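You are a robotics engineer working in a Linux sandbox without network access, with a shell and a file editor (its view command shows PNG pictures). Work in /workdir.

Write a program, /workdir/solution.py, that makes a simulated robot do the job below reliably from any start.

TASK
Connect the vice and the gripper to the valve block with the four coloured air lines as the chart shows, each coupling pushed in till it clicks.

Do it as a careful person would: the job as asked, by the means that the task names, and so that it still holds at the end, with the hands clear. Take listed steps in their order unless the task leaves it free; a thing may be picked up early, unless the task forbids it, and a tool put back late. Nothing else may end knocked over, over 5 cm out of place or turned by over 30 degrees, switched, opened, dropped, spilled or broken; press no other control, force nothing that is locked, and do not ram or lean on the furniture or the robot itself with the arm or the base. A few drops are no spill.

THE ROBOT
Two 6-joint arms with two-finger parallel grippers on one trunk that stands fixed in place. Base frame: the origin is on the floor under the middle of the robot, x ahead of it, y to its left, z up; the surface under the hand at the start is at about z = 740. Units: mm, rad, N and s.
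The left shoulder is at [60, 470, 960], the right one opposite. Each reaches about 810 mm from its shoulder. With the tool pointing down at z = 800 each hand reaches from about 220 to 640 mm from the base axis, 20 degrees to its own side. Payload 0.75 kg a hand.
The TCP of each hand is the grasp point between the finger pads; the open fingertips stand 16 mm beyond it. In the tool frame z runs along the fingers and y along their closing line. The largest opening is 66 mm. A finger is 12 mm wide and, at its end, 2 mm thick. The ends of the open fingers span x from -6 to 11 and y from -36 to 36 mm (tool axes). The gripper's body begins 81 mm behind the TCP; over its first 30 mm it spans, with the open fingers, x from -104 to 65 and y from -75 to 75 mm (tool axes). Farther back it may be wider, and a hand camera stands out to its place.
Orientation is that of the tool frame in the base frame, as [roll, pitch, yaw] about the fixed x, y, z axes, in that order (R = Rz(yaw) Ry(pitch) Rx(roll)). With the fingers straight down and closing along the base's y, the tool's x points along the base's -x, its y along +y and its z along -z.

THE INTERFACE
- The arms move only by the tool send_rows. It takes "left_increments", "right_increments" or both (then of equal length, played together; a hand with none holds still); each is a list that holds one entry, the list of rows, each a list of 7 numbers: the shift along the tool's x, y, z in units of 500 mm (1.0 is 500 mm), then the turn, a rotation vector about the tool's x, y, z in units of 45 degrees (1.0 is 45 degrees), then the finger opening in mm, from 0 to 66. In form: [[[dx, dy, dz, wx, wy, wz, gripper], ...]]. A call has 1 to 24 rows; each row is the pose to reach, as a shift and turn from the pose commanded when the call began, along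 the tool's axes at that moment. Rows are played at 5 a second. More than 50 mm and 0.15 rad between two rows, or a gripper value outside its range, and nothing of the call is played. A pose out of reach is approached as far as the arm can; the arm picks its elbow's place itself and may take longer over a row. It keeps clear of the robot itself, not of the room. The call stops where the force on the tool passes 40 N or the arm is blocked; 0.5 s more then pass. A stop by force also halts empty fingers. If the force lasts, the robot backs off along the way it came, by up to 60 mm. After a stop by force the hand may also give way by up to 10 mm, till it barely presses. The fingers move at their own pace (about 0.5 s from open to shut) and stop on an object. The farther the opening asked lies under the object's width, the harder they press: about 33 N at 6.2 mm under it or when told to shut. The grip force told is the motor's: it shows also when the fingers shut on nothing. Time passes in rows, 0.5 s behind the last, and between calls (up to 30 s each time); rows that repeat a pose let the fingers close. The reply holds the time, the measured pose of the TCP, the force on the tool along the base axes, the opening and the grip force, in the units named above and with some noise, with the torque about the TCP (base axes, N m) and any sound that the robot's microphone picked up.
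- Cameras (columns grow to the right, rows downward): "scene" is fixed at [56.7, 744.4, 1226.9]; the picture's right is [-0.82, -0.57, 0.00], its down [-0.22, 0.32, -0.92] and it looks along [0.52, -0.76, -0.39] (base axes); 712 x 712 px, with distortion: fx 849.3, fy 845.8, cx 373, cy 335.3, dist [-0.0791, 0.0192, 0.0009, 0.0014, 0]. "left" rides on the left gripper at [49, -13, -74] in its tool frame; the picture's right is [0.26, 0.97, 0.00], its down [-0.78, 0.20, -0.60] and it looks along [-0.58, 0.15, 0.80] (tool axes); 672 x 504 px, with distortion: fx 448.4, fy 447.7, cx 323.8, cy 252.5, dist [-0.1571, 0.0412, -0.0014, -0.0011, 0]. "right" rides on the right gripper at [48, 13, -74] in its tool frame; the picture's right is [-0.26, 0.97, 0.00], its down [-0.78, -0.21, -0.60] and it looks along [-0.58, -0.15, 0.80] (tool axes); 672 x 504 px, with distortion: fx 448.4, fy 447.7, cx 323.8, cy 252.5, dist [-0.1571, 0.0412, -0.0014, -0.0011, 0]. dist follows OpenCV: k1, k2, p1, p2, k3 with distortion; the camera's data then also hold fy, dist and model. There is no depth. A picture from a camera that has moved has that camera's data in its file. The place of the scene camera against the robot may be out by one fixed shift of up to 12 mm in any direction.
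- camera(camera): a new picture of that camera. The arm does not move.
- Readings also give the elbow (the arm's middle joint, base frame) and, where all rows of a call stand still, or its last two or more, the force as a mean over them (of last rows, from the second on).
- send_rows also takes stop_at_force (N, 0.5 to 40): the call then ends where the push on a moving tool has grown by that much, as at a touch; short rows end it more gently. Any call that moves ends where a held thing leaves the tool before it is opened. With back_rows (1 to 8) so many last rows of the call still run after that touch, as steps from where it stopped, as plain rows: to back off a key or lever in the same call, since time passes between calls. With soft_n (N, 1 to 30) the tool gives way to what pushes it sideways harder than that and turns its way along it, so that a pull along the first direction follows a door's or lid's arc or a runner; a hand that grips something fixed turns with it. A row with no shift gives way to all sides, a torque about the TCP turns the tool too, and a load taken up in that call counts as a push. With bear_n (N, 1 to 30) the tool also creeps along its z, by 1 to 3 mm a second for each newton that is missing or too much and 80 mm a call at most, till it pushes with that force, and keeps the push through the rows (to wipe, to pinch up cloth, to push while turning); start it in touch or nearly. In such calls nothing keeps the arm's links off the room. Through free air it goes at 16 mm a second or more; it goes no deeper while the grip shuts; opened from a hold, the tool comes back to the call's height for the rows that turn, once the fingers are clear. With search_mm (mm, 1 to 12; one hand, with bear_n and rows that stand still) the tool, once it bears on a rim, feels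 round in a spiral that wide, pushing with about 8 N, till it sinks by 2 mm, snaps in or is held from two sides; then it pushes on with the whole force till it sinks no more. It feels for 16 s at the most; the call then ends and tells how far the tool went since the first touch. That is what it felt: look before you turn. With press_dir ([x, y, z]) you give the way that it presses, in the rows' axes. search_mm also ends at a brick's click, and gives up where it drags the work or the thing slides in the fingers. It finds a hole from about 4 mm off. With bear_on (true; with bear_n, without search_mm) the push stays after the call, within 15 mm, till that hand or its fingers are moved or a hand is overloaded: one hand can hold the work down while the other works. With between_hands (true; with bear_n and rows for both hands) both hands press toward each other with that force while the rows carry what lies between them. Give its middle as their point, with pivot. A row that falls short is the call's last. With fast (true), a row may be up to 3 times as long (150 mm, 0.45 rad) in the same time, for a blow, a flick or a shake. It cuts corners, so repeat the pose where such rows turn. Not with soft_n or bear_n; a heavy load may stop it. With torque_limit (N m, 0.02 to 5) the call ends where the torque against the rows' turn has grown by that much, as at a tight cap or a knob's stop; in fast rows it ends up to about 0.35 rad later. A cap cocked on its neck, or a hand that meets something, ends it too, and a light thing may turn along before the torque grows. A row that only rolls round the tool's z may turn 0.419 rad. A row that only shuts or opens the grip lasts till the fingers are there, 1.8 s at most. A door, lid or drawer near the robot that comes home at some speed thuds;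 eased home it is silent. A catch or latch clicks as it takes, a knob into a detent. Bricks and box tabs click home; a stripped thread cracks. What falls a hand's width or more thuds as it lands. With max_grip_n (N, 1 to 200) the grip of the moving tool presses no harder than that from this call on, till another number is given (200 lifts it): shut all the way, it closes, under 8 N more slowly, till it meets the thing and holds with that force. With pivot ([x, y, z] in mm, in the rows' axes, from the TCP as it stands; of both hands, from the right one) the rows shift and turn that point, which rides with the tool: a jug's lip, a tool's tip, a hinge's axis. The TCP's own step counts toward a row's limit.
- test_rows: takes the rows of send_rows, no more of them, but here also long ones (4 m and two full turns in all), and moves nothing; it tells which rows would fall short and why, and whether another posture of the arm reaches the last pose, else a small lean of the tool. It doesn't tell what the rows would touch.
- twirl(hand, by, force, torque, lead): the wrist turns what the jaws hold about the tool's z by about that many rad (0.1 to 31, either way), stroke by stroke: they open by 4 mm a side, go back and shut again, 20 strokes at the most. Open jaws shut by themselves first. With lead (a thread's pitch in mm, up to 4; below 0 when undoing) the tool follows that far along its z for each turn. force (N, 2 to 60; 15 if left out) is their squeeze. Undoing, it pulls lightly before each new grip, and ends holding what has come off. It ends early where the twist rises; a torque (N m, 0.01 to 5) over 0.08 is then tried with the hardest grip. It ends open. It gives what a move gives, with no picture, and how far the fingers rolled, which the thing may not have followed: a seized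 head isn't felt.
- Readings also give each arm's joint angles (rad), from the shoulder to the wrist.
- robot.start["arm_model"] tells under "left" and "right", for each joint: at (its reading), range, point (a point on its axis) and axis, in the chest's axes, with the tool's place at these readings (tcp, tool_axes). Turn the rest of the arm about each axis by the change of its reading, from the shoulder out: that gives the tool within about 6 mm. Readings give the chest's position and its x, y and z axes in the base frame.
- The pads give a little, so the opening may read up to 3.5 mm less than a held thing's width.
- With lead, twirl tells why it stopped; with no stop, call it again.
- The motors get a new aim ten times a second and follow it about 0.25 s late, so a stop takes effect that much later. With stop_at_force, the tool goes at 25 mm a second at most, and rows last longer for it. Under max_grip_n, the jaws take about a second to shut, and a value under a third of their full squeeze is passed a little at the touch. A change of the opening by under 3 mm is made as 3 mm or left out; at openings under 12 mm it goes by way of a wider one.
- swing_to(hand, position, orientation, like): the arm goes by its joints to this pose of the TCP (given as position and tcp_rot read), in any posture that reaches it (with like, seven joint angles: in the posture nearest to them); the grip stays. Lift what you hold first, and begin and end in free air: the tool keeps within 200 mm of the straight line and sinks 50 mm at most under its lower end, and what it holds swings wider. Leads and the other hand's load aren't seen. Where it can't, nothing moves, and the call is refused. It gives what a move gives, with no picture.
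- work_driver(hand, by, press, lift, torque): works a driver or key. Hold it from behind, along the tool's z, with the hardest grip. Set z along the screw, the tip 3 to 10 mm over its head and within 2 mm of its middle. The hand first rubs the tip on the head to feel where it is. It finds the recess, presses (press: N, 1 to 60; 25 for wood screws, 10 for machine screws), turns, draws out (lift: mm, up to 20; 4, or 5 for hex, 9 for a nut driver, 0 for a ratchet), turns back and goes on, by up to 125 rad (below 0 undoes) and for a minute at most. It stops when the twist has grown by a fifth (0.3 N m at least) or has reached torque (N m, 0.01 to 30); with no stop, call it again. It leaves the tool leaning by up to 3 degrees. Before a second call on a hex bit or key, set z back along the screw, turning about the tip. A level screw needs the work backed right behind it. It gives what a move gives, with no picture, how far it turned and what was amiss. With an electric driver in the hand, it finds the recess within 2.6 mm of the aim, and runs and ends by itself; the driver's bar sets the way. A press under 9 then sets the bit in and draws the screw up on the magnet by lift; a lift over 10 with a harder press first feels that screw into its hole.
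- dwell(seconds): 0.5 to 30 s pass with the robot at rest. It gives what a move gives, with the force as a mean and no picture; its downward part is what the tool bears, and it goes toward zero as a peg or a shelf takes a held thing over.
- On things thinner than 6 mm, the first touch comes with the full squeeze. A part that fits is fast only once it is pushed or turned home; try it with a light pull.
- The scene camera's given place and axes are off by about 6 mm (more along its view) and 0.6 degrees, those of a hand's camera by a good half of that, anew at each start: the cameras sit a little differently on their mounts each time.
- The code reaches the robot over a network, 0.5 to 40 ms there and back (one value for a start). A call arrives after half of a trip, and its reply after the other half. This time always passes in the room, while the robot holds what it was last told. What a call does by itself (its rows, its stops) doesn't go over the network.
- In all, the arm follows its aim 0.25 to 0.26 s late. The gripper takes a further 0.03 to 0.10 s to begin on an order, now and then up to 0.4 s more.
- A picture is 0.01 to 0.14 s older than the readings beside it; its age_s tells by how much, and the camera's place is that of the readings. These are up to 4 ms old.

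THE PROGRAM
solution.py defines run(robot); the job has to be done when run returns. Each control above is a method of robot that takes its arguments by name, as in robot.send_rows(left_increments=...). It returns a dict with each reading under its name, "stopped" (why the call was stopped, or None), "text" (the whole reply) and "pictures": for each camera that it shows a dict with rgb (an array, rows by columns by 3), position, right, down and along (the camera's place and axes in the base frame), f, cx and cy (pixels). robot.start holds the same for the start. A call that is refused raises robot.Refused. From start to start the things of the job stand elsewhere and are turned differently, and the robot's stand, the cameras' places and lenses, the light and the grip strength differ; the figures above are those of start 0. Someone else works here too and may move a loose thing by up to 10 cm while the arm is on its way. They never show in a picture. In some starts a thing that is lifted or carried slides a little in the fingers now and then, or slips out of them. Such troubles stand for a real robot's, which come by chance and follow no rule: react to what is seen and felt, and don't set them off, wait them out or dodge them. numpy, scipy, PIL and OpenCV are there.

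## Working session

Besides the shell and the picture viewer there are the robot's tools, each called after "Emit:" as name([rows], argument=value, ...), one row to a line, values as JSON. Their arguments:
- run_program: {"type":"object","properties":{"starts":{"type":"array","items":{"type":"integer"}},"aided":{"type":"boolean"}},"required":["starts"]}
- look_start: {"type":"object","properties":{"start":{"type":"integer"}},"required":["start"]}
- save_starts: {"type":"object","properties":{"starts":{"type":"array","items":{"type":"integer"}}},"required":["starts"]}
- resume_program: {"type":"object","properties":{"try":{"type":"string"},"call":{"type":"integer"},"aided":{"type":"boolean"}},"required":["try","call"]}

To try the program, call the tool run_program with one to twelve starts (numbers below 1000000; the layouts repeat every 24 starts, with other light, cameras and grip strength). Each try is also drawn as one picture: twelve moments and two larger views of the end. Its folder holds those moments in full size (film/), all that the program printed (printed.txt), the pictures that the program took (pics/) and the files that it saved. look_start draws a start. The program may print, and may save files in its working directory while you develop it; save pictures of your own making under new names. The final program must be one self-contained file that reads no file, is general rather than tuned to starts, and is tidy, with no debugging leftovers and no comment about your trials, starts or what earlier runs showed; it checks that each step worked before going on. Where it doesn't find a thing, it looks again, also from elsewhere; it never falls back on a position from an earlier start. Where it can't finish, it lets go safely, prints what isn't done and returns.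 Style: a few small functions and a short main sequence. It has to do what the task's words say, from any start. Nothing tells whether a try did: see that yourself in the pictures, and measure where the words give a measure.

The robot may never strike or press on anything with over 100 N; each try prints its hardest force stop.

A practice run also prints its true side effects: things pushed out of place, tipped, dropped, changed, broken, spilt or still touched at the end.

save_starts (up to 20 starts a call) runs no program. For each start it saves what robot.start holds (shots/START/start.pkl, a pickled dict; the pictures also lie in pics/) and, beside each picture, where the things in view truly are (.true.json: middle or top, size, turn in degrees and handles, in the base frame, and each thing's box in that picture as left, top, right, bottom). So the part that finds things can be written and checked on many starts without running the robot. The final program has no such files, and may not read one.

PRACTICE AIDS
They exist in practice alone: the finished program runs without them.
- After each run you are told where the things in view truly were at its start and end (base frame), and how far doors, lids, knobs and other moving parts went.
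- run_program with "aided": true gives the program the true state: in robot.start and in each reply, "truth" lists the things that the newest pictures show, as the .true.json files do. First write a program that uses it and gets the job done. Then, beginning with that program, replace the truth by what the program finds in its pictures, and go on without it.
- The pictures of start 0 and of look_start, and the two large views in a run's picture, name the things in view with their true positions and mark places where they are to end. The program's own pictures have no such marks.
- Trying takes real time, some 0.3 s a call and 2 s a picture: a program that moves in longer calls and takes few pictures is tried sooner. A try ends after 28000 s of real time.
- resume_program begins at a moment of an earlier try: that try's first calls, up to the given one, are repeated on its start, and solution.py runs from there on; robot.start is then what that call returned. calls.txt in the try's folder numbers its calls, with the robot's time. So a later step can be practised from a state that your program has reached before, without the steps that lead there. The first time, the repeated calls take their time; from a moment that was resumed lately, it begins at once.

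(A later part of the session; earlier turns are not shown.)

View /workdir/v/a.png

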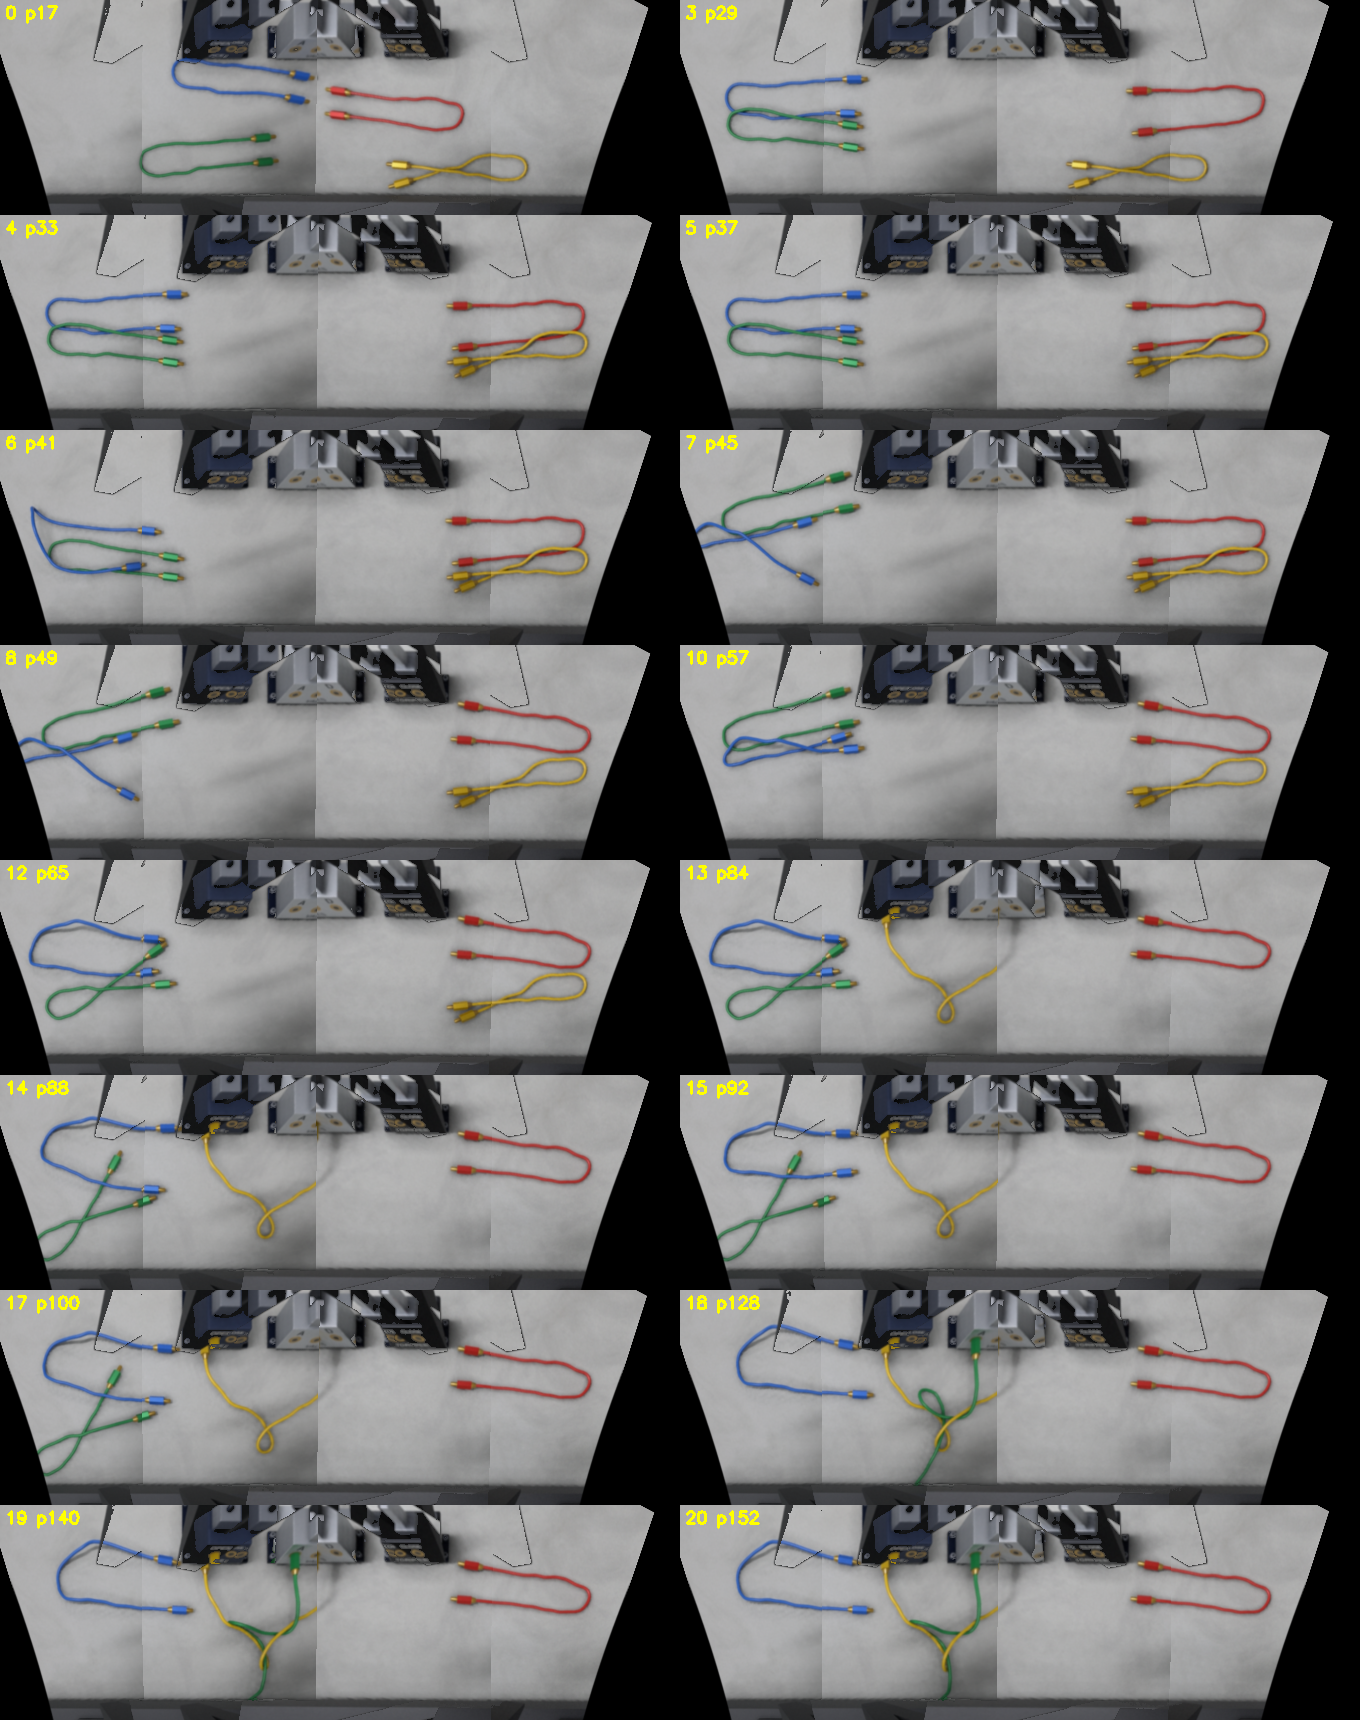

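```bash
cd /workdir/dev; wc -l p*.py; cat p4_job.py
```

```text
  396 p1_vision.py
  164 p2_arm.py
   85 p3_survey.py
  823 p4_job.py
    7 p9_dbg.py
 1475 total


# ---------------------------------------------------------------- room for the hand

# Boxes as (low corner, high corner): the blocks with what stands on them (row frame), the robot's own platform (base frame).
BLOCKS = [((0, 150, -43), (120, 252, 32)), ((10, 155, 32), (110, 247, 57)), ((0, -81, -43), (60, 81, 27)),
          ((12, -62, 27), (70, 62, 57)), ((0, -245, -43), (60, -157, 27)), ((12, -235, 27), (45, -167, 87))]
PLATFORM = [((-300, -600, 770), (160, 600, 833))]
BENCH_DEPTH = 275.0  # from the ports to the bench's near edge
PAD = np.array([2.5, 0.0, 8.0])  # the place between the pads that takes a coupling's axis (tool frame)
LEAN, GRIP_AT = 18.0, -6.0
LONGEST_LEVER = 515.0  # an arm cannot push firmly along a line that passes farther from its shoulder
SEATED_DEPTH, DETENT_DEPTH = TIP - HEX_FRONT, 8.0

# Where an end may be gripped: place along it, turn of the hand, cost. A cost under 1 means that it can be plugged so.
END_GRIPS = [(GRIP_AT + shift, 0, abs(shift) / 40) for shift in (0, -3, 6)] + [(-3, 180, 1.0)]
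END_GRIPS += [(along, turn, 1.0 + abs(along) / 200) for along in (19, -27, -40, -52) for turn in (0, 180)]
HOSE_GRIPS = [(0, 0, 0.0), (0, 180, 0.0)]
FINGER_PATH = np.array([(x, side * y, z) for x in (-6, -2, 3, 7, 11) for y in (13.5, 16.5) for z in (13, 8, 0, -12, -24) for side in (-1, 1)])
JAWS = np.array(list(product((-8, 2, 12), range(-12, 13, 4), (0, -8, -16, -24, -32))), float)


def hand_points(opening):
    """Points on the hand's outside (tool frame), the fingertips' corners first."""
    sections = [((-6, 11), 2, 16), ((-11, 15), 7, 0), ((-16, 20), 12, -15), ((-20, 24), 17, -32), ((-25, 28), 20, -48), ((-20, 22), 20, -65)]
    fingers = [(x, side * (opening / 2 + thick), z) for xs, thick, z in sections for x in xs for side in (-1, 1)]
    rail = [(x, y, -78) for x in (-20, 20) for y in (-75, -55, 55, 75)]
    cameras = [(x, y, z) for x, z in ((45, -80), (64, -74), (-70, -110), (-108, -100)) for y in (-24, 24)]
    return np.array(fingers + rail + cameras, float)


FINGERTIPS, OPEN_HAND = hand_points(SHUT_ON_HEXAGON)[:4], hand_points(WIDE)


def gap_to(boxes, points):
    low, high = np.array(boxes, float).transpose(1, 0, 2)
    return np.maximum(low - points[:, None], points[:, None] - high).max(2).min()


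def under_bench(tool, thing):
    """How far the fingertips would go under the bench, whose height is taken from the thing that lies on it."""
    return max(BENCH_Z + np.clip(thing.pos[2] - LYING_Z, -4, 1.5) - (tool @ FINGERTIPS)[:, 2].min(), 0)


def grip_pose(coupling, along=GRIP_AT, turn=0, lean=LEAN, roll=0):
    """The tool around a lying coupling or hose, with the fingertips no lower than the bench."""
    coupling = coupling.shifted(UP * (HOSE_Z - LYING_Z) * (along < TAIL - 5))
    tool = coupling @ tool_pose((along, 0, 0), turn, lean, roll) @ Pose(-PAD)
    return tool.shifted(tool.rot[:, 2] * under_bench(tool, coupling) / tool.rot[2, 2])


PLAIN_HOLD = grip_pose(Pose((0, 0, LYING_Z))).inverse() @ Pose((0, 0, LYING_Z))


def backed_off(tool, by):
    return tool @ Pose((0, 0, -by))


def at_port(port, held, depth, roll):
    """The tool's pose that holds the nipple so deep in the port."""
    return port @ Pose.of((depth - TIP, 0, 0), roll=roll) @ held.inverse()


def distance(a, b):
    return np.linalg.norm(a.pos - b.pos)


def other_than(colour):
    return [other for other in COLOURS if other != colour]


class Job:
    """What is known of the work: where the ports are, which line goes where, what is done and what was last seen."""

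    def __init__(self, arms, row, wiring):
        self.arms, self.row, self.wiring = arms, row, wiring
        self.seated, self.unheard = set(), set()  # the ports that hold a coupling, and those of them that gave no click
        self.sides, self.lanes = {}, {}  # where each line waits for its turn
        self.tried, self.views, self.last_arm = [], [], arms[0]

    def port(self, index):
        return port_of(self.row, index)

    def free_ports(self, colour):
        return [index for index in self.wiring[colour] if index not in self.seated]

    def plugged(self, colour):
        """The poses of the line's ends that sit in their ports."""
        return [self.port(index) @ Pose((-HEX_FRONT, 0, 0)) for index in self.wiring[colour] if index in self.seated]

    def tries_near(self, pose, within):
        return sum(distance(pose, other) < within for other in self.tried)

    def use(self, arm):
        """Gets the other arm out of the way."""
        self.last_arm = arm
        park(next(other for other in self.arms if other is not arm))

    def room(self, tool, opening=OPEN):
        """How far the hand stays from the blocks, the seated couplings and the platform, which the robot shuns widely."""
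        plugs = [((-50, PORT_Y[index] - 8, -60), (0, PORT_Y[index] + 8, 8)) for index in self.seated]
        points = self.row.inverse() @ tool @ hand_points(opening)
        return min(gap_to(BLOCKS + plugs, points), gap_to(PLATFORM, tool @ OPEN_HAND) - 11)

    def roll_for(self, arm, index, held=None):
        """The least roll about the port's axis with which the arm can plug it, or None."""
        margin = 8 if held else 14
        if abs((self.port(index).inverse() @ arm.shoulder)[1]) > LONGEST_LEVER:
            return None
        for roll in -arm.sign * np.arange(0, 43 if held else 37, 6):
            tool = at_port(self.port(index), held or PLAIN_HOLD, 7, roll)
            if arm.reaches(tool, margin) and self.room(tool) > 2:
                return roll
        return None

    def grips(self, arm, thing, places=END_GRIPS):
        """The arm's ways to take a lying thing, as (cost, tool pose, whether it can be plugged so)."""
        found = []
        for (along, turn, cost), lean, roll in product(places, (LEAN, 10, 25), (0, -12, 12, -24, 24)):
            tool = grip_pose(thing, along, turn, lean, roll)
            if arm.reaches(tool, 4) and arm.reaches(tool.shifted(UP * 100)) and min(self.room(tool), self.room(tool, 0)) > 6:
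                extra = abs(lean - LEAN) / 50 + abs(roll) / 100 + 0.4 * self.tries_near(tool, 7)
                found.append((cost + extra, tool, cost < 1))
        return found


# ---------------------------------------------------------------- looking over the bench

# Places from which a hand looks down on the bench: back, aside, up, heading, lean (row frame, left arm's signs).
OVERVIEWS = [(185, 250, 280, -88, -24), (185, 420, 280, -88, -24), (240, 150, 230, -50, -20), (130, 320, 260, -15, -20)]
MAP_STEP = 2.5


def overviews(job):
    """Takes one overview after another, with the last used arm first, and yields each."""
    job.views = []
    for back, aside, up, heading, lean in OVERVIEWS:
        for arm in sorted(job.arms, key=lambda arm: arm is not job.last_arm):
            poses = [tool_pose(job.row @ (-back, (aside + more) * arm.sign, up), job.row.heading + heading * arm.sign, lean) for more in (0, 40, 80)]
            for pose in [pose for pose in poses if arm.reaches(pose)][:1]:
                job.use(arm)
                rise_to(arm, pose, WIDE)
                job.views.append(with_bare(arm.look(), 6))
                yield job.views[-1][0]


def look_all_over(job):
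    """Renews the overviews of both halves of the bench."""
    list(islice(overviews(job), 4))
    [trace("pic", "map", view, [], []) for view, _ in job.views]  #DBG


def line_map(job, colour):
    """Where the overviews show a line on the bench: all its points, and poses along its bare hose."""
    xs, ys = np.arange(-BENCH_DEPTH - 20, -8, MAP_STEP), np.arange(-640, 640, MAP_STEP)
    grid = job.row @ np.stack(np.meshgrid(xs, ys, [HOSE_Z - PORT_Z], indexing="ij"), -1)[:, :, 0]
    steepness = np.array([unit(view.camera.pos - grid)[..., 2] * (view.sample(view.val, grid) > 0.3) for view, _ in job.views])
    paints = np.array([view.sample(view.paint[colour], grid) for view, _ in job.views])
    mask = (np.take_along_axis(paints, steepness.argmax(0)[None], 0)[0] > 0.5) & (steepness.max(0) > 0.6)
    labels, _ = ndimage.label(ndimage.binary_dilation(mask, iterations=3))
    mask &= np.bincount(labels[mask], minlength=labels.max() + 1)[labels] > 60
    points, hose = grid[mask], []
    for point in points[::6]:
        around = points[np.linalg.norm(points - point, axis=1) < 17]
        spreads, axes = np.linalg.eigh(np.cov(around[:, :2].T)) if len(around) > 14 else (None, None)
        if axes is not None and spreads[0] < 9 and spreads[1] > 55:
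            hose.append(Pose.of(around.mean(0), heading_of(axes[:, 1])))
    return points, hose


def loose_couplings(job, view, colour, middle, radius):
    """The couplings around a point that are neither plugged nor part of the blocks or the chart, as (pose, likeness)."""
    def is_loose(pose):
        x, y, _ = job.row.inverse() @ pose.pos
        ray = unit(pose.pos - view.camera.pos)
        on_plug = any(np.linalg.norm(np.cross(end.pos - view.camera.pos, ray)) < 16 for end in job.plugged(colour))
        return x < (-8 if abs(y) < 260 else 90) and ray[2] < -0.5 and not on_plug
    return [(pose, score) for pose, score in level_couplings(view, colour, middle, radius) if score > 0.6 and is_loose(pose)]


def has_outline(view, colour, pose, score):
    """Whether the picture's edges bear out a likeness. It takes more for yellow, whose hose is as yellow as brass."""
    _, share = fit_outline(view, pose, lambda trial: coupling_outline(view, colour, trial), (3, 3, 3, 10, 4, 4), (4, 2))
    return score + share > (1.52 if colour == "yellow" else 1.28)


def find_ends(job, colour):
    """The line's loose ends. Looks from more places until it is sure of them all."""
    wanted, seen, ends = len(job.free_ports(colour)), [], []
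    for view in overviews(job):
        found = loose_couplings(job, view, colour, np.r_[view.camera.pos[:2], LYING_Z], 330)
        found = [(pose, score) for pose, score in found if has_outline(view, colour, pose, score)]
        trace("pic", "over", view, [f[0] for f in found], [], [(p.pos.round().tolist(), round(p.heading), round(float(s), 2)) for p, s in found])  #DBG
        seen += [(score - 0.08 * job.tries_near(pose, 9), pose) for pose, score in found]
        ends = []
        for score, pose in sorted(seen, key=lambda item: -item[0]):
            if len(ends) < wanted and all(np.any(np.abs(other.inverse() @ pose.pos) > (36, 14, 50)) for _, other in ends):
                ends.append((score, pose))
        if len(ends) == wanted and ends[-1][0] > 0.84 - 0.03 * len(job.views):
            break
    return [pose for _, pose in ends]


# ---------------------------------------------------------------- taking and laying down

def see_lying(view, colour, guesses):
    """The exact pose of a lying or propped coupling, from the guess that fits the picture best, or None."""
    fits = []
    for guess in guesses:
        likeliest, _ = best_nearby(view, colour, guess, np.arange(-6, 7, 2), np.arange(-4.5, 5, 1.5), (-4, 0, 4), (-6, 0, 6), (-14, 0, 14))
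        for start in (likeliest, guess):
            if all(share < 0.9 for _, share in fits):
                fits.append(fit_coupling(view, colour, start, (3, 3, 4, 10, 6, 4)))
    trace("pic", "lying", view, [f[0] for f in fits], [], *[x for f in fits for x in f])  #DBG
    pose, share = max(fits, key=lambda fit: fit[1], default=(None, 0))
    if share < 0.55:
        return None
    pitch = -np.degrees(np.arcsin(pose.axis[2]))
    return Pose.of(pose.pos, pose.heading, pitch if abs(pitch) > 5 else 0)


def viewpoint(job, arm, guess):
    """The tool's pose from which the hand's camera looks closely at a lying coupling, or None if the arm cannot work there."""
    grips = job.grips(arm, guess)
    if not grips:
        return None
    heading = min(grips, key=lambda grip: grip[0])[1].heading + 180
    tools = (tool_pose(Pose.of(guess.pos, heading) @ (-back, 0, up), heading, lean, roll)
             for up, roll, (back, lean) in product((95, 120, 150), (0, -15, 15), ((45, 8), (20, -5), (0, -15), (60, 20))))
    return next((tool for tool in tools if arm.reaches(tool) and job.room(tool, WIDE) > 10), None)


def inspect(job, arm, colour, guess):
    """Brings the hand's camera close over a coupling. Returns the picture and the coupling's exact pose, or None."""
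    tool = viewpoint(job, arm, guess)
    if not arm.move(tool.shifted(UP * 30), tool):
        return None, None
    view = arm.look()
    found = [seen for lift in (0, 15, 30) for seen in loose_couplings(job, view, colour, guess.pos + UP * lift, 60)]
    found.sort(key=lambda seen: np.linalg.norm((seen[0].pos - guess.pos)[:2]) / 150 - seen[1])
    return view, see_lying(view, colour, [pose for pose, _ in found[:2]] + [guess])


def hindrance(views, tool, foreign):
    """The cost of a grip for lines that the fingers would land on, and for those points of the jaws that hold a foreign one."""
    caught = np.mean(foreign * crowding(views, tool @ JAWS))
    return 8 * crowding(views, tool @ FINGER_PATH).mean() + 3 * ramp(caught, 0.012, 0.05) + 2 * caught


def best_grip(job, arm, colour, view, coupling):
    """The least hindered grip on an end, as (cost, tool pose, whether it can be plugged so)."""
    views, brass = job.views + [with_bare(view, 1)], [hull_of(view, coupling, part) for part in (NIPPLE, FERRULE)]
    options = []
    for cost, tool, fit_to_plug in job.grips(arm, coupling):
        pixels = view.project(tool @ JAWS)
        foreign = read_layer(view.painted(other_than(colour)), pixels) * np.all([depth_inside(hull, pixels) < -5 for hull in brass], 0)
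        options.append((cost + hindrance(views, tool, foreign), tool, fit_to_plug))
    return min(options, key=lambda option: option[0], default=(np.inf, None, False))


def descend(arm, stages):
    """Goes down by stages of (pose, force that means a touch), and eases off at a touch. Tells whether nothing stopped it."""
    for pose, touch in stages:
        if not arm.move(pose, pace=6):
            return False
        if arm.force[2] > touch:
            arm.move(backed_off(arm.pose, 0.8))
            break
    return True


def close_on(arm, tool, bare_hose=False):
    """Goes down to a grip and shuts the fingers. Tells whether they hold something of a line's size."""
    if not descend(arm, [(backed_off(tool, gap), touch) for gap, touch in ((10, 9), (4, 9), (2.5, 9), (1, 6))]):
        return False
    slope = abs(tool.rot[2, 1])
    if bare_hose and slope > 0.1:  # the lower fingertip of a rolled hand rises as it closes, and would miss the hose
        arm.grip(SHUT_ON_HEXAGON - 2)
        descend(arm, [(arm.pose.shifted(-UP * slope * (OPEN - arm.opening) / 2), 7)])
    arm.grip(0)
    trace("gripped", arm.width, arm.grasp, 0)  #DBG
    return 2 < arm.width < 19


def carry(arm, lifting, onward=()):
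    """Lifts what the hand holds and takes it on. If it hangs fast, it is put back. Tells whether it arrived."""
< truncated lines 294-491 >
...pos - ends)) / 40, way) for way in ways)


def make_room(job, first, waiting):
    """Gets the loose lines wholly onto the bench and the waiting ones aside, to be laid over the finished ones later.

    Tells whether it had to move any."""
    for turn in range(4):
        staying, moved = [colour for colour in COLOURS if colour not in waiting], False
        for colour in sorted(waiting, key=job.lanes.get) + [first] * (not job.plugged(first)):
            if len(job.views) < 4:
                look_all_over(job)
            if pull_in(job, colour) or pull_aside(job, colour, staying):
                moved, job.views = True, []
            staying.append(colour)
        if not moved:
            break
    return turn > 0


def lengths_from(start, points, gap_cost):
    """How far each of a line's points is from the start, along the line. A gap counts up to gap_cost times more."""
    hops = cdist(points, points)
    return dijkstra(hops * (1 + np.minimum((hops / 25) ** 4, gap_cost)), indices=cdist([start], points).argmin())


def bring_out(job, colour, end=None):
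    """Takes a hose near its loose end and drags that to a clear place, for an end that is hemmed in or hidden."""
    look_all_over(job)
    points, hose = line_map(job, colour)
    if not hose:
        return False
    anchor, points = next(iter(job.plugged(colour)), job.row).pos, points[::3]
    end = end.pos if end else points[lengths_from(anchor, points, np.inf).argmax()]
    nearest = cdist([spot.pos for spot in hose], points).argmin(1)
    rests, leashes = (dict(zip(hose, lengths_from(start, points, 2)[nearest])) for start in (end, anchor))

    def cost_of(place):
        trail = np.linspace(place, (place + end) / 2, 12)[:, None] + lathe([(0, 0), (0, 20)], 6)[:, [1, 2, 0]]
        cost = abs(np.linalg.norm(place - end) - 220) / 200 - 0.4 * unit(end - place) @ job.row.axis
        return cost + 8 * crowding(job.views, trail, other_than(colour)).mean() + 0.5 * job.tries_near(Pose(place), 60)

    def way_to(place):
        def way_of(spot):
            goal = Pose.of(place, spot.heading + heading_of(end - place) - heading_of(end - spot.pos))
            return [spot.shifted(UP * 110), goal.shifted(UP * 110), goal.shifted(UP * 10)]
        return way_of
    places = [job.row @ (-back, y, HOSE_Z - PORT_Z) for back, y in product((100, 150, 200), range(-450, 451, 50))]
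    places = sorted((place for place in places if 150 < np.linalg.norm(place - anchor) < 400), key=cost_of)
    trace("BRING", end, places[0])  #DBG
    for place in places[:12]:
        leash = 50 + max(np.linalg.norm(place - anchor), 200) if job.plugged(colour) else 0
        spots = [spot for spot in hose if rests[spot] > 35 and leashes[spot] > leash]
        if haul(job, colour, spots, lambda spot: abs(rests[spot] - 70) / 100, way_to(place)):
            job.tried.append(Pose(place))
            return True
    return False


# ---------------------------------------------------------------- plugging

# A cocked coupling jams, so it is pushed at several small tilts: force, pitch, heading.
ROCKING = [(20, -1.5, 0), (21, -3, 0), (21, 1, 1.5), (22, -1, 0), (23, -3, 0), (22, 1, -1.5), (24, -1, 0), (25, -3, 0)]


def see_held(arm, view, colour, held):
    """The held coupling's pose in the tool frame as the picture shows it, or None, also if it sits too near the fingertips."""
    spread, shifts = (3, 2, 3, 15, 6, 2), (np.arange(-12, 12.1, 1.5), (-2, 0, 2), np.arange(-6, 6.1, 1.5))
    pose, share = fit_coupling(view, colour, arm.pose @ held, spread)
    if share < 0.85:
        guess, _ = best_nearby(view, colour, arm.pose @ held, *shifts, pitches=range(-24, 25, 6))
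        pose, share = max((pose, share), fit_coupling(view, colour, guess, spread), key=lambda fit: fit[1])
    seen = arm.pose.inverse() @ pose
    trace("pic", "held", view, [pose], [], seen, share)  #DBG
    at_pads = seen.pos + seen.axis * (PAD[0] - seen.pos[0]) / seen.axis[0]
    if share < 0.55 or at_pads[2] > 18.3:
        return None
    across = unit(np.cross(np.cross(seen.axis, (0, 1, 0)), seen.axis))
    return Pose(seen.pos, np.c_[seen.axis, across, np.cross(seen.axis, across)])


def see_port(view, port, coupling):
    """The port's pose, corrected by its ring as seen past the held coupling."""
    hidden = [hull_of(view, coupling, part) for part in (NIPPLE, HEXAGON)]
    seen, share = fit_outline(view, port, lambda trial: ring_outline(view, trial, [0], hidden), (3, 3, 3, 0.1, 0.1, 0.1), (12, 6, 3, 2))
    trace("pic", "ring", view, [coupling], [seen], seen.pos - port.pos, share)  #DBG
    return seen if share > 0.45 else port


def tip_in(port, arm, held):
    """Where the nipple's tip is in the port's frame."""
    return port.inverse() @ (arm.pose @ held @ (TIP, 0, 0))


def feel_in(arm, port, held):
    """Presses lightly along the port's axis. Tells whether the nipple went into the hole."""
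    for force in (5, 10, 14, 16):
        arm.press(arm.pose @ held.pos, port.axis, force)
        depth = tip_in(port, arm, held)[0]
        trace("tip", force, tip_in(port, arm, held))  #DBG
        trace("truth", arm, port)  #DBG
        if arm.clicked or (force > 12 and depth > 5):
            return True
        if force > 8 and depth < 2.5:
            break
    arm.ease()
    return False


def push_home(arm, port, held, more, rocking=ROCKING):
    """Pushes firmly and rocks the coupling a little about its nipple, until it clicks or slides in the fingers. Then eases off."""
    start, nipple = arm.pose, arm.pose @ held @ (TIP - 4, 0, 0)
    for force, pitch, heading in rocking:
        if arm.clicked or arm.width < 5.8 or (arm.pose.pos - start.pos) @ port.axis > 8:
            break
        pivot = arm.pose @ held @ (TIP - 4, 0, 0)
        rocked = Pose.of(nipple + port.axis * ((pivot - nipple) @ port.axis), heading, pitch) @ start.shifted(-nipple)
        arm.press(pivot, port.axis, force + more, rocked)
        trace("tip", 'push', f"{force + more}/{pitch}/{heading}", tip_in(port, arm, held))  #DBG
        trace("truth", arm, port)  #DBG
    arm.ease()


def insert(job, arm, colour, index, held):
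    """Steers the held coupling into a port. Returns the port's and the coupling's poses as seen, and whether it went in."""
    port = job.port(index)
    for attempt in range(4):
        roll = job.roll_for(arm, index, held)
        if roll is None:
            break
        start = at_port(port, held, -45, roll)
        arm.move(*[start.shifted(UP * 60)] * (attempt == 0), start, at_port(port, held, -32, roll), pace=20)
        view = arm.look()
        seen = see_held(arm, view, colour, held) if arm.width > 10 else None
        held = seen or held
        roll = job.roll_for(arm, index, held)
        if not seen or roll is None:
            break
        port = see_port(view, port, arm.pose @ held)
        for depth in (-20, -11, -5, 0, 3):
            aside = port.rot @ (tip_in(port, arm, held) * (0, 0.3, 0.3)) * (depth > -10)
            arm.move(at_port(port, held, depth, roll).shifted(aside), pace=5)
            trace("tip", tip_in(port, arm, held))  #DBG
            if depth == -11:
                port = see_port(arm.look(), port, arm.pose @ held)
        if arm.width > 10 and feel_in(arm, port, held):
            return port, held, True
        arm.move(arm.pose.shifted(-12 * port.axis), pace=5)
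    return port, held, False


def take_ferrule(arm, port):
    """Shifts the grip on a half-inserted coupling to behind its hexagon, past which the fingers cannot slide."""
    coupling = port @ Pose((DETENT_DEPTH - TIP, 0, 0))
    for along in (-24, -20, -16):
        tool = Pose(coupling @ (along, 0, 0), arm.pose.rot) @ Pose(-PAD)
        arm.grip(OPEN - 4)
        arm.move(tool.shifted(-6 * port.axis), pace=6)
        arm.move(tool, pace=3)
        arm.grip(0)
        trace("regrip", arm.width)  #DBG
        if arm.width > 7:
            break
    return arm.pose.inverse() @ coupling


def drive_home(arm, port, held):
    """Pushes a half-inserted coupling until it clicks, with a new grip and more force each time."""
    push_home(arm, port, held, 0)
    for more in (2, 4, 6):
        if not arm.clicked and arm.width > 2:
            push_home(arm, port, take_ferrule(arm, port), more)


def plug(job, arm, colour, index, held):
    """Takes the held coupling to its port and pushes it in until it clicks. If it does not go in, it is laid down again."""
    arm.clicked = False
    port, held, entered = insert(job, arm, colour, index, held)
    if entered:
        drive_home(arm, port, held)
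        let_go(arm)
        job.seated.add(index)
    elif arm.width > 2:
        arm.move(arm.pose.shifted(-20 * port.axis), arm.pose.shifted(UP * 60 - 20 * port.axis), pace=10)
        put_down(job, arm, colour, index, held)
    else:
        let_go(arm)
    trace("PLUG", colour, PORTS[index], arm.clicked)  #DBG
    if arm.clicked:
        job.tried = []
    elif entered:
        job.unheard.add(index)
        confirm(job, index)


def confirm(job, index):
    """Takes a coupling in its port once more and pushes it home. If it has come out, it counts as loose."""
    port = job.port(index)
    arm = min(job.arms, key=lambda arm: distance(Pose(arm.shoulder), port))
    roll = job.roll_for(arm, index)
    trace("CONFIRM", arm.side, PORTS[index], roll)  #DBG
    if roll is None:
        return
    tool = at_port(port, PLAIN_HOLD, DETENT_DEPTH if index in job.unheard else SEATED_DEPTH - 2, roll)
    job.use(arm)
    arm.clicked = False
    rise_to(arm, backed_off(tool, 60), OPEN)
    if arm.move(backed_off(tool, 22), pace=15):
        close_on(arm, tool)
    if arm.width < 10:
        job.seated.remove(index)
    elif arm.width < 19 and index in job.unheard:
        drive_home(arm, port, PLAIN_HOLD)
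    elif arm.width < 19:
        push_home(arm, port, PLAIN_HOLD, 0, ROCKING[:4])
    if arm.clicked or index not in job.seated:
        job.unheard.discard(index)
    let_go(arm)


def confirm_all(job):
    for arm in job.arms:
        arm.popped = False
    for index in sorted(job.seated):
        confirm(job, index)


# ---------------------------------------------------------------- the job

def pairings(job, colour, ends):
    """Which end should go to which port, as (cost, end, port), so that the hose keeps its bend and drags the other end least."""
    ports = job.free_ports(colour)
    if len(ports) == 2 and len(ends) == 2 and distance(*ends) > 120:
        ends = sorted(ends, key=lambda end: -end.pos[1])
        return [(distance(job.port(port), other) / 300, end, port) for end, other, port in zip(ends, ends[::-1], ports)]
    found = []
    for end, other in zip(ends, ends[::-1]):
        ways = {port: abs(job.port(port).pos[1] - (end.pos[1] + other.pos[1]) / 2) for port in ports}
        for port in ports:
            crossed = ((other.inverse() @ end.pos)[1] > 0) != (port == ports[0])
            found.append(((max(ways.values()) - ways[port]) / 100 + 0.8 * crossed, end, port))
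    return found


def next_move(job, colour):
    """The (arm, end, port) to work on next, or None if no end can be found and reached."""
    options, ends = [], find_ends(job, colour)
    if len(ends) < 2 and not job.plugged(colour) and make_room(job, colour, []):
        ends = find_ends(job, colour)
    for (cost, end, index), arm in product(pairings(job, colour, ends), job.arms):
        if viewpoint(job, arm, end):
            cost += min(grip[0] for grip in job.grips(arm, end)) + 0.9 * (job.roll_for(arm, index) is None)
            options.append((cost + 0.6 * job.tries_near(end, 9) + arm.stretch(grip_pose(end)) / 1000, (arm, end, index)))
    return min(options, key=lambda option: option[0], default=(0, None))[1]


def work_on(job, colour, arm, end, index):
    """Takes an end and plugs it, or moves it to where that can be done next. Tells whether it got anywhere."""
    trace("WORK", arm.side, colour, end, PORTS[index], job.roll_for(arm, index))  #DBG
    job.use(arm)
    view, coupling = inspect(job, arm, colour, end)
    cost, tool, fit_to_plug = best_grip(job, arm, colour, view, coupling) if coupling else (0, None, False)
    trace("grip", cost, fit_to_plug, tool and tool.inverse() @ coupling)  #DBG
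    job.tried += [end, tool] if tool else [end]
    if cost > 2.4 + 0.07 * len(job.tried):
        return bring_out(job, colour, coupling)
    if not coupling:
        return False
    held, fit_to_plug = pick(arm, colour, coupling, tool, fit_to_plug)
    if fit_to_plug and job.roll_for(arm, index, held) is not None:
        plug(job, arm, colour, index, held)
    elif held:
        put_down(job, arm, colour, index, held)
    else:
        let_go(arm)
    return held is not None


def rearrange(job, colour):
    """Moves a line by its hose, when no end of it can be found or taken."""
    if job.plugged(colour):
        bring_out(job, colour)
    else:
        look_all_over(job)
        pull_aside(job, colour, COLOURS, anyhow=True)


def connect_line(job, colour):
    """Works on a line until both ends are in."""
    job.last_arm, job.tried, misses = job.arms[int(job.sides[colour] < 0)], [], 0
    for _ in range(16):
        if not job.free_ports(colour):
            break
        trace("state", job, colour)  #DBG
        move = next_move(job, colour) if misses < 2 else None
        if move:
            misses = 0 if work_on(job, colour, *move) else misses + 1
        else:
            rearrange(job, colour)
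            misses = 0
        if any(arm.popped for arm in job.arms):
            confirm_all(job)
    job.views = []


def connect_all(job):
    """Connects line after line, then makes sure of each coupling, and goes round again for any that is missing."""
    order = plan(job)
    trace("order", order)  #DBG
    trace("ORDER", order, job.lanes)  #DBG
    for _ in range(3):
        for turn, colour in enumerate(order):
            if job.free_ports(colour):
                make_room(job, colour, [other for other in order[turn + 1:] if not job.plugged(other)])
                connect_line(job, colour)
                trace("state", job, None)  #DBG
        confirm_all(job)
        if len(job.seated - job.unheard) == len(PORTS):
            break


def run(robot):
    arms, job = [Arm(robot, "left"), Arm(robot, "right")], None
    try:
        row = survey(arms)
        wiring = row and read_wiring(arms, row)
        if wiring:
            job = Job(arms, row, wiring)
            trace("state", job, None)  #DBG
            connect_all(job)
        else:
            print("The ports or the chart could not be made out.")
    except robot.Refused as refusal:
        print(f"A move was refused: {refusal}")
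        for arm in arms:
            let_go(arm)
    for arm in arms:
        park(arm)
    missing = [name for index, name in enumerate(PORTS) if not job or index not in job.seated - job.unheard]
    print("Not connected: " + ", ".join(missing) if missing else "All eight couplings clicked home.")
```

```bash
cd /workdir/dev; sed -n 228,420p p4_job.py
```

```text
    tools = (tool_pose(Pose.of(guess.pos, heading) @ (-back, 0, up), heading, lean, roll)
             for up, roll, (back, lean) in product((95, 120, 150), (0, -15, 15), ((45, 8), (20, -5), (0, -15), (60, 20))))
    return next((tool for tool in tools if arm.reaches(tool) and job.room(tool, WIDE) > 10), None)


def inspect(job, arm, colour, guess):
    """Brings the hand's camera close over a coupling. Returns the picture and the coupling's exact pose, or None."""
    tool = viewpoint(job, arm, guess)
    if not arm.move(tool.shifted(UP * 30), tool):
        return None, None
    view = arm.look()
    found = [seen for lift in (0, 15, 30) for seen in loose_couplings(job, view, colour, guess.pos + UP * lift, 60)]
    found.sort(key=lambda seen: np.linalg.norm((seen[0].pos - guess.pos)[:2]) / 150 - seen[1])
    return view, see_lying(view, colour, [pose for pose, _ in found[:2]] + [guess])


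def hindrance(views, tool, foreign):
    """The cost of a grip for lines that the fingers would land on, and for those points of the jaws that hold a foreign one."""
    caught = np.mean(foreign * crowding(views, tool @ JAWS))
    return 8 * crowding(views, tool @ FINGER_PATH).mean() + 3 * ramp(caught, 0.012, 0.05) + 2 * caught


def best_grip(job, arm, colour, view, coupling):
    """The least hindered grip on an end, as (cost, tool pose, whether it can be plugged so)."""
    views, brass = job.views + [with_bare(view, 1)], [hull_of(view, coupling, part) for part in (NIPPLE, FERRULE)]
    options = []
    for cost, tool, fit_to_plug in job.grips(arm, coupling):
        pixels = view.project(tool @ JAWS)
        foreign = read_layer(view.painted(other_than(colour)), pixels) * np.all([depth_inside(hull, pixels) < -5 for hull in brass], 0)
        options.append((cost + hindrance(views, tool, foreign), tool, fit_to_plug))
    return min(options, key=lambda option: option[0], default=(np.inf, None, False))


def descend(arm, stages):
    """Goes down by stages of (pose, force that means a touch), and eases off at a touch. Tells whether nothing stopped it."""
    for pose, touch in stages:
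        if not arm.move(pose, pace=6):
            return False
        if arm.force[2] > touch:
            arm.move(backed_off(arm.pose, 0.8))
            break
    return True


def close_on(arm, tool, bare_hose=False):
    """Goes down to a grip and shuts the fingers. Tells whether they hold something of a line's size."""
    if not descend(arm, [(backed_off(tool, gap), touch) for gap, touch in ((10, 9), (4, 9), (2.5, 9), (1, 6))]):
        return False
    slope = abs(tool.rot[2, 1])
    if bare_hose and slope > 0.1:  # the lower fingertip of a rolled hand rises as it closes, and would miss the hose
        arm.grip(SHUT_ON_HEXAGON - 2)
        descend(arm, [(arm.pose.shifted(-UP * slope * (OPEN - arm.opening) / 2), 7)])
    arm.grip(0)
    trace("gripped", arm.width, arm.grasp, 0)  #DBG
    return 2 < arm.width < 19


def carry(arm, lifting, onward=()):
    """Lifts what the hand holds and takes it on. If it hangs fast, it is put back. Tells whether it arrived."""
    start = arm.pose
    if arm.move(*lifting, pace=15) and arm.force[2] > -12 and (not onward or arm.move(*onward, pace=15)):
        return arm.width > 2
    trace("FAST", arm.force, arm.width)  #DBG
    if arm.width > 2:
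        arm.move(*lifting[::-1], start.shifted(UP * 4), pace=15)
    return False


def pick(arm, colour, coupling, tool, fit_to_plug):
    """Takes hold of a line's end and lifts it. Returns the coupling's pose in the tool frame and whether that is fit to plug."""
    held, arm.opening = tool.inverse() @ coupling, OPEN
    arm.move(backed_off(tool, 45).shifted(UP * 40), backed_off(tool, 45), backed_off(tool, 22), pace=15)
    if fit_to_plug:
        coupling = see_lying(arm.look(), colour, [coupling])
        if not coupling:
            return None, False
        tool = coupling @ held.inverse()
        tool = tool.shifted(UP * under_bench(tool, coupling))
    if not close_on(arm, tool, bare_hose=(coupling.inverse() @ tool @ PAD)[0] < TAIL - 5):
        return None, False
    held = arm.pose.inverse() @ coupling
    fit_to_plug &= 12 < arm.width < 17
    lifted = carry(arm, [backed_off(arm.pose, 25), backed_off(arm.pose, 25).shifted(UP * 65)])
    return (held, fit_to_plug) if lifted else (None, False)


def let_go(arm):
    """Opens the fingers a little and draws them back."""
    arm.grip(OPEN)
    arm.move(backed_off(arm.pose, 45), pace=15)


def shed(arm):
    """Lets go over the open bench, with the fingers wide apart, so that a bent hose cannot stay wedged between them."""
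    arm.grip(OPEN)
    arm.move(backed_off(arm.pose, 15), pace=15)
    arm.grip(WIDE - 12)
    arm.move(backed_off(arm.pose, 30), pace=15)


def lay_down(arm, tool):
    """Lowers what the hand holds at the tool's place until the fingertips are just over the bench, and lets go."""
    tool = tool.shifted(UP * (BENCH_Z + 4 - (tool @ FINGERTIPS)[:, 2].min()))
    if arm.move(tool.shifted(UP * 70), pace=20):
        arm.move(tool.shifted(UP * 15), tool, pace=12)
    shed(arm)


def put_down(job, arm, colour, index, held):
    """Lays the held end on a bare spot from where an arm can take it to its port."""
    here = arm.pose @ held
    takers = [taker for taker in job.arms if job.roll_for(taker, index) is not None]
    lanes = [PORT_Y[port] for port in job.wiring[colour] if port != index]
    patch = np.array(list(product(range(-60, 41, 8), range(-28, 29, 7), (-4, 10, 24))), float)
    options = []
    for back, y, heading in product(range(70, 191, 20), range(-360, 361, 20), (0, -20, 20, -40, 40, -65, 65, -90, 90, -135, 135)):
        spot = job.row @ Pose.of((-back, y, LYING_Z + 1 - PORT_Z), heading)
        cost = abs(heading) / 150 + distance(spot, here) / 600 + abs(y - PORT_Y[index]) / 600 + abs(back - 110) / 300
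        cost += 2 * any(distance(spot, end) > 380 for end in job.plugged(colour)) + sum(max(0, 1 - abs(y - lane) / 70) for lane in lanes)
        options.append((cost, spot))
    best = (np.inf, arm.pose)
    for cost, spot in sorted(options, key=lambda option: option[0]):
        if cost >= best[0]:
            break
        for tool in (spot @ Pose.of(roll=roll) @ held.inverse() for roll in (0, -20 * arm.sign)):
            if arm.reaches(tool.shifted(UP * 60), 5) and job.room(tool) > 8:
                spare = max((585 - taker.stretch(grip_pose(spot, roll=12 * -taker.sign)) for taker in takers if taker.reaches(grip_pose(spot), -30)), default=-90)
                total = cost + max(0, 50 - spare) / 50 + 10 * crowding(job.views, spot @ patch, other_than(colour)).mean()
                total += 0.3 * job.tries_near(spot, 40) + 0.8 * (abs(arm.angles_of(tool)[0][0] - arm.angles_of(arm.pose)[0][0]) > 180)
                best = min(best, (total, tool), key=lambda option: option[0])
                break
    trace("put", best[0], best[1] @ held)  #DBG
    lay_down(arm, best[1])


def haul(job, colour, hose, cost_of, way_of):
    """Takes a hose at the cheapest clear spot and carries that spot along a way. Tells whether it found such a spot."""
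    best = (np.inf, None, None, None)
    for spot in sorted(hose, key=cost_of)[:60]:
        if cost_of(spot) >= best[0]:
            break
        on_bench = (job.row.inverse() @ spot.pos)[0] > 12 - BENCH_DEPTH
        for arm in job.arms if on_bench else []:
            for cost, tool, _ in sorted(job.grips(arm, spot, HOSE_GRIPS), key=lambda grip: grip[0])[:6]:
                way = [pose @ spot.inverse() @ tool for pose in way_of(spot)]
                cost += cost_of(spot) + 0.5 * job.tries_near(tool, 25) + hindrance(job.views, tool, crowding(job.views, tool @ JAWS, other_than(colour)))
                if cost < best[0] and arm.follows(tool, *way, way[-1].shifted(UP * 70)) and job.room(way[-1]) > 6:
                    best = (cost, arm, tool, way)
    _, arm, tool, way = best
    trace("HAUL", best[0], arm and arm.side, tool, way and len(way), way and way[-1])  #DBG
    if not arm:
        return False
    job.use(arm)
    job.tried.append(tool)
    rise_to(arm, backed_off(tool, 45).shifted(UP * 70), OPEN)
    taken = arm.move(backed_off(tool, 45), backed_off(tool, 22), pace=15) and close_on(arm, tool, bare_hose=True)
    if taken and carry(arm, way[:1], way[1:]):
        shed(arm)
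    else:
        let_go(arm)
    return True


# ---------------------------------------------------------------- making room

CLEAR_OF_PORTS = 240.0  # lines that wait for their turn lie farther aside than this (row frame)
LANES = (80.0, 180.0)  # and best so far from the ports
LANDINGS = list(product((45, 80, 115, 145, 180), (290, 340)))  # where their ends may be laid: back, aside
CRAMPED_X = 235.0  # ends that lie nearer to the robot than this are hard to take (base frame)
HALF_LINE = 270.0
TILT = 40.0  # how far the hand rolls along with a line that swings down


def ends_of(job, points, side):
    """The middle of those points of a line that lie farthest from its side of the bench, which is where its ends are."""
    asides = side * (job.row.inverse() @ points)[:, 1]
    return points[asides < asides.min() + 50].mean(0)


def plan(job):
    """Notes where each line is to wait. Returns the lines' order: first the one that has to go farthest across the bench."""
    look_all_over(job)
    backs = {}
    for colour in COLOURS:
        points = line_map(job, colour)[0]
        points = points if len(points) else job.row @ [(-BENCH_DEPTH, 1, 0)]
        job.sides[colour] = np.sign((job.row.inverse() @ points)[:, 1].mean())
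        backs[colour] = -(job.row.inverse() @ ends_of(job, points, job.sides[colour]))[0]
    for colour, side in job.sides.items():
        job.lanes[colour] = LANES[any(job.sides[other] == side and backs[other] < backs[colour] for other in COLOURS)]
    return sorted(COLOURS, key=lambda colour: min(job.sides[colour] * job.port(index).pos[1] for index in job.wiring[colour]))
```

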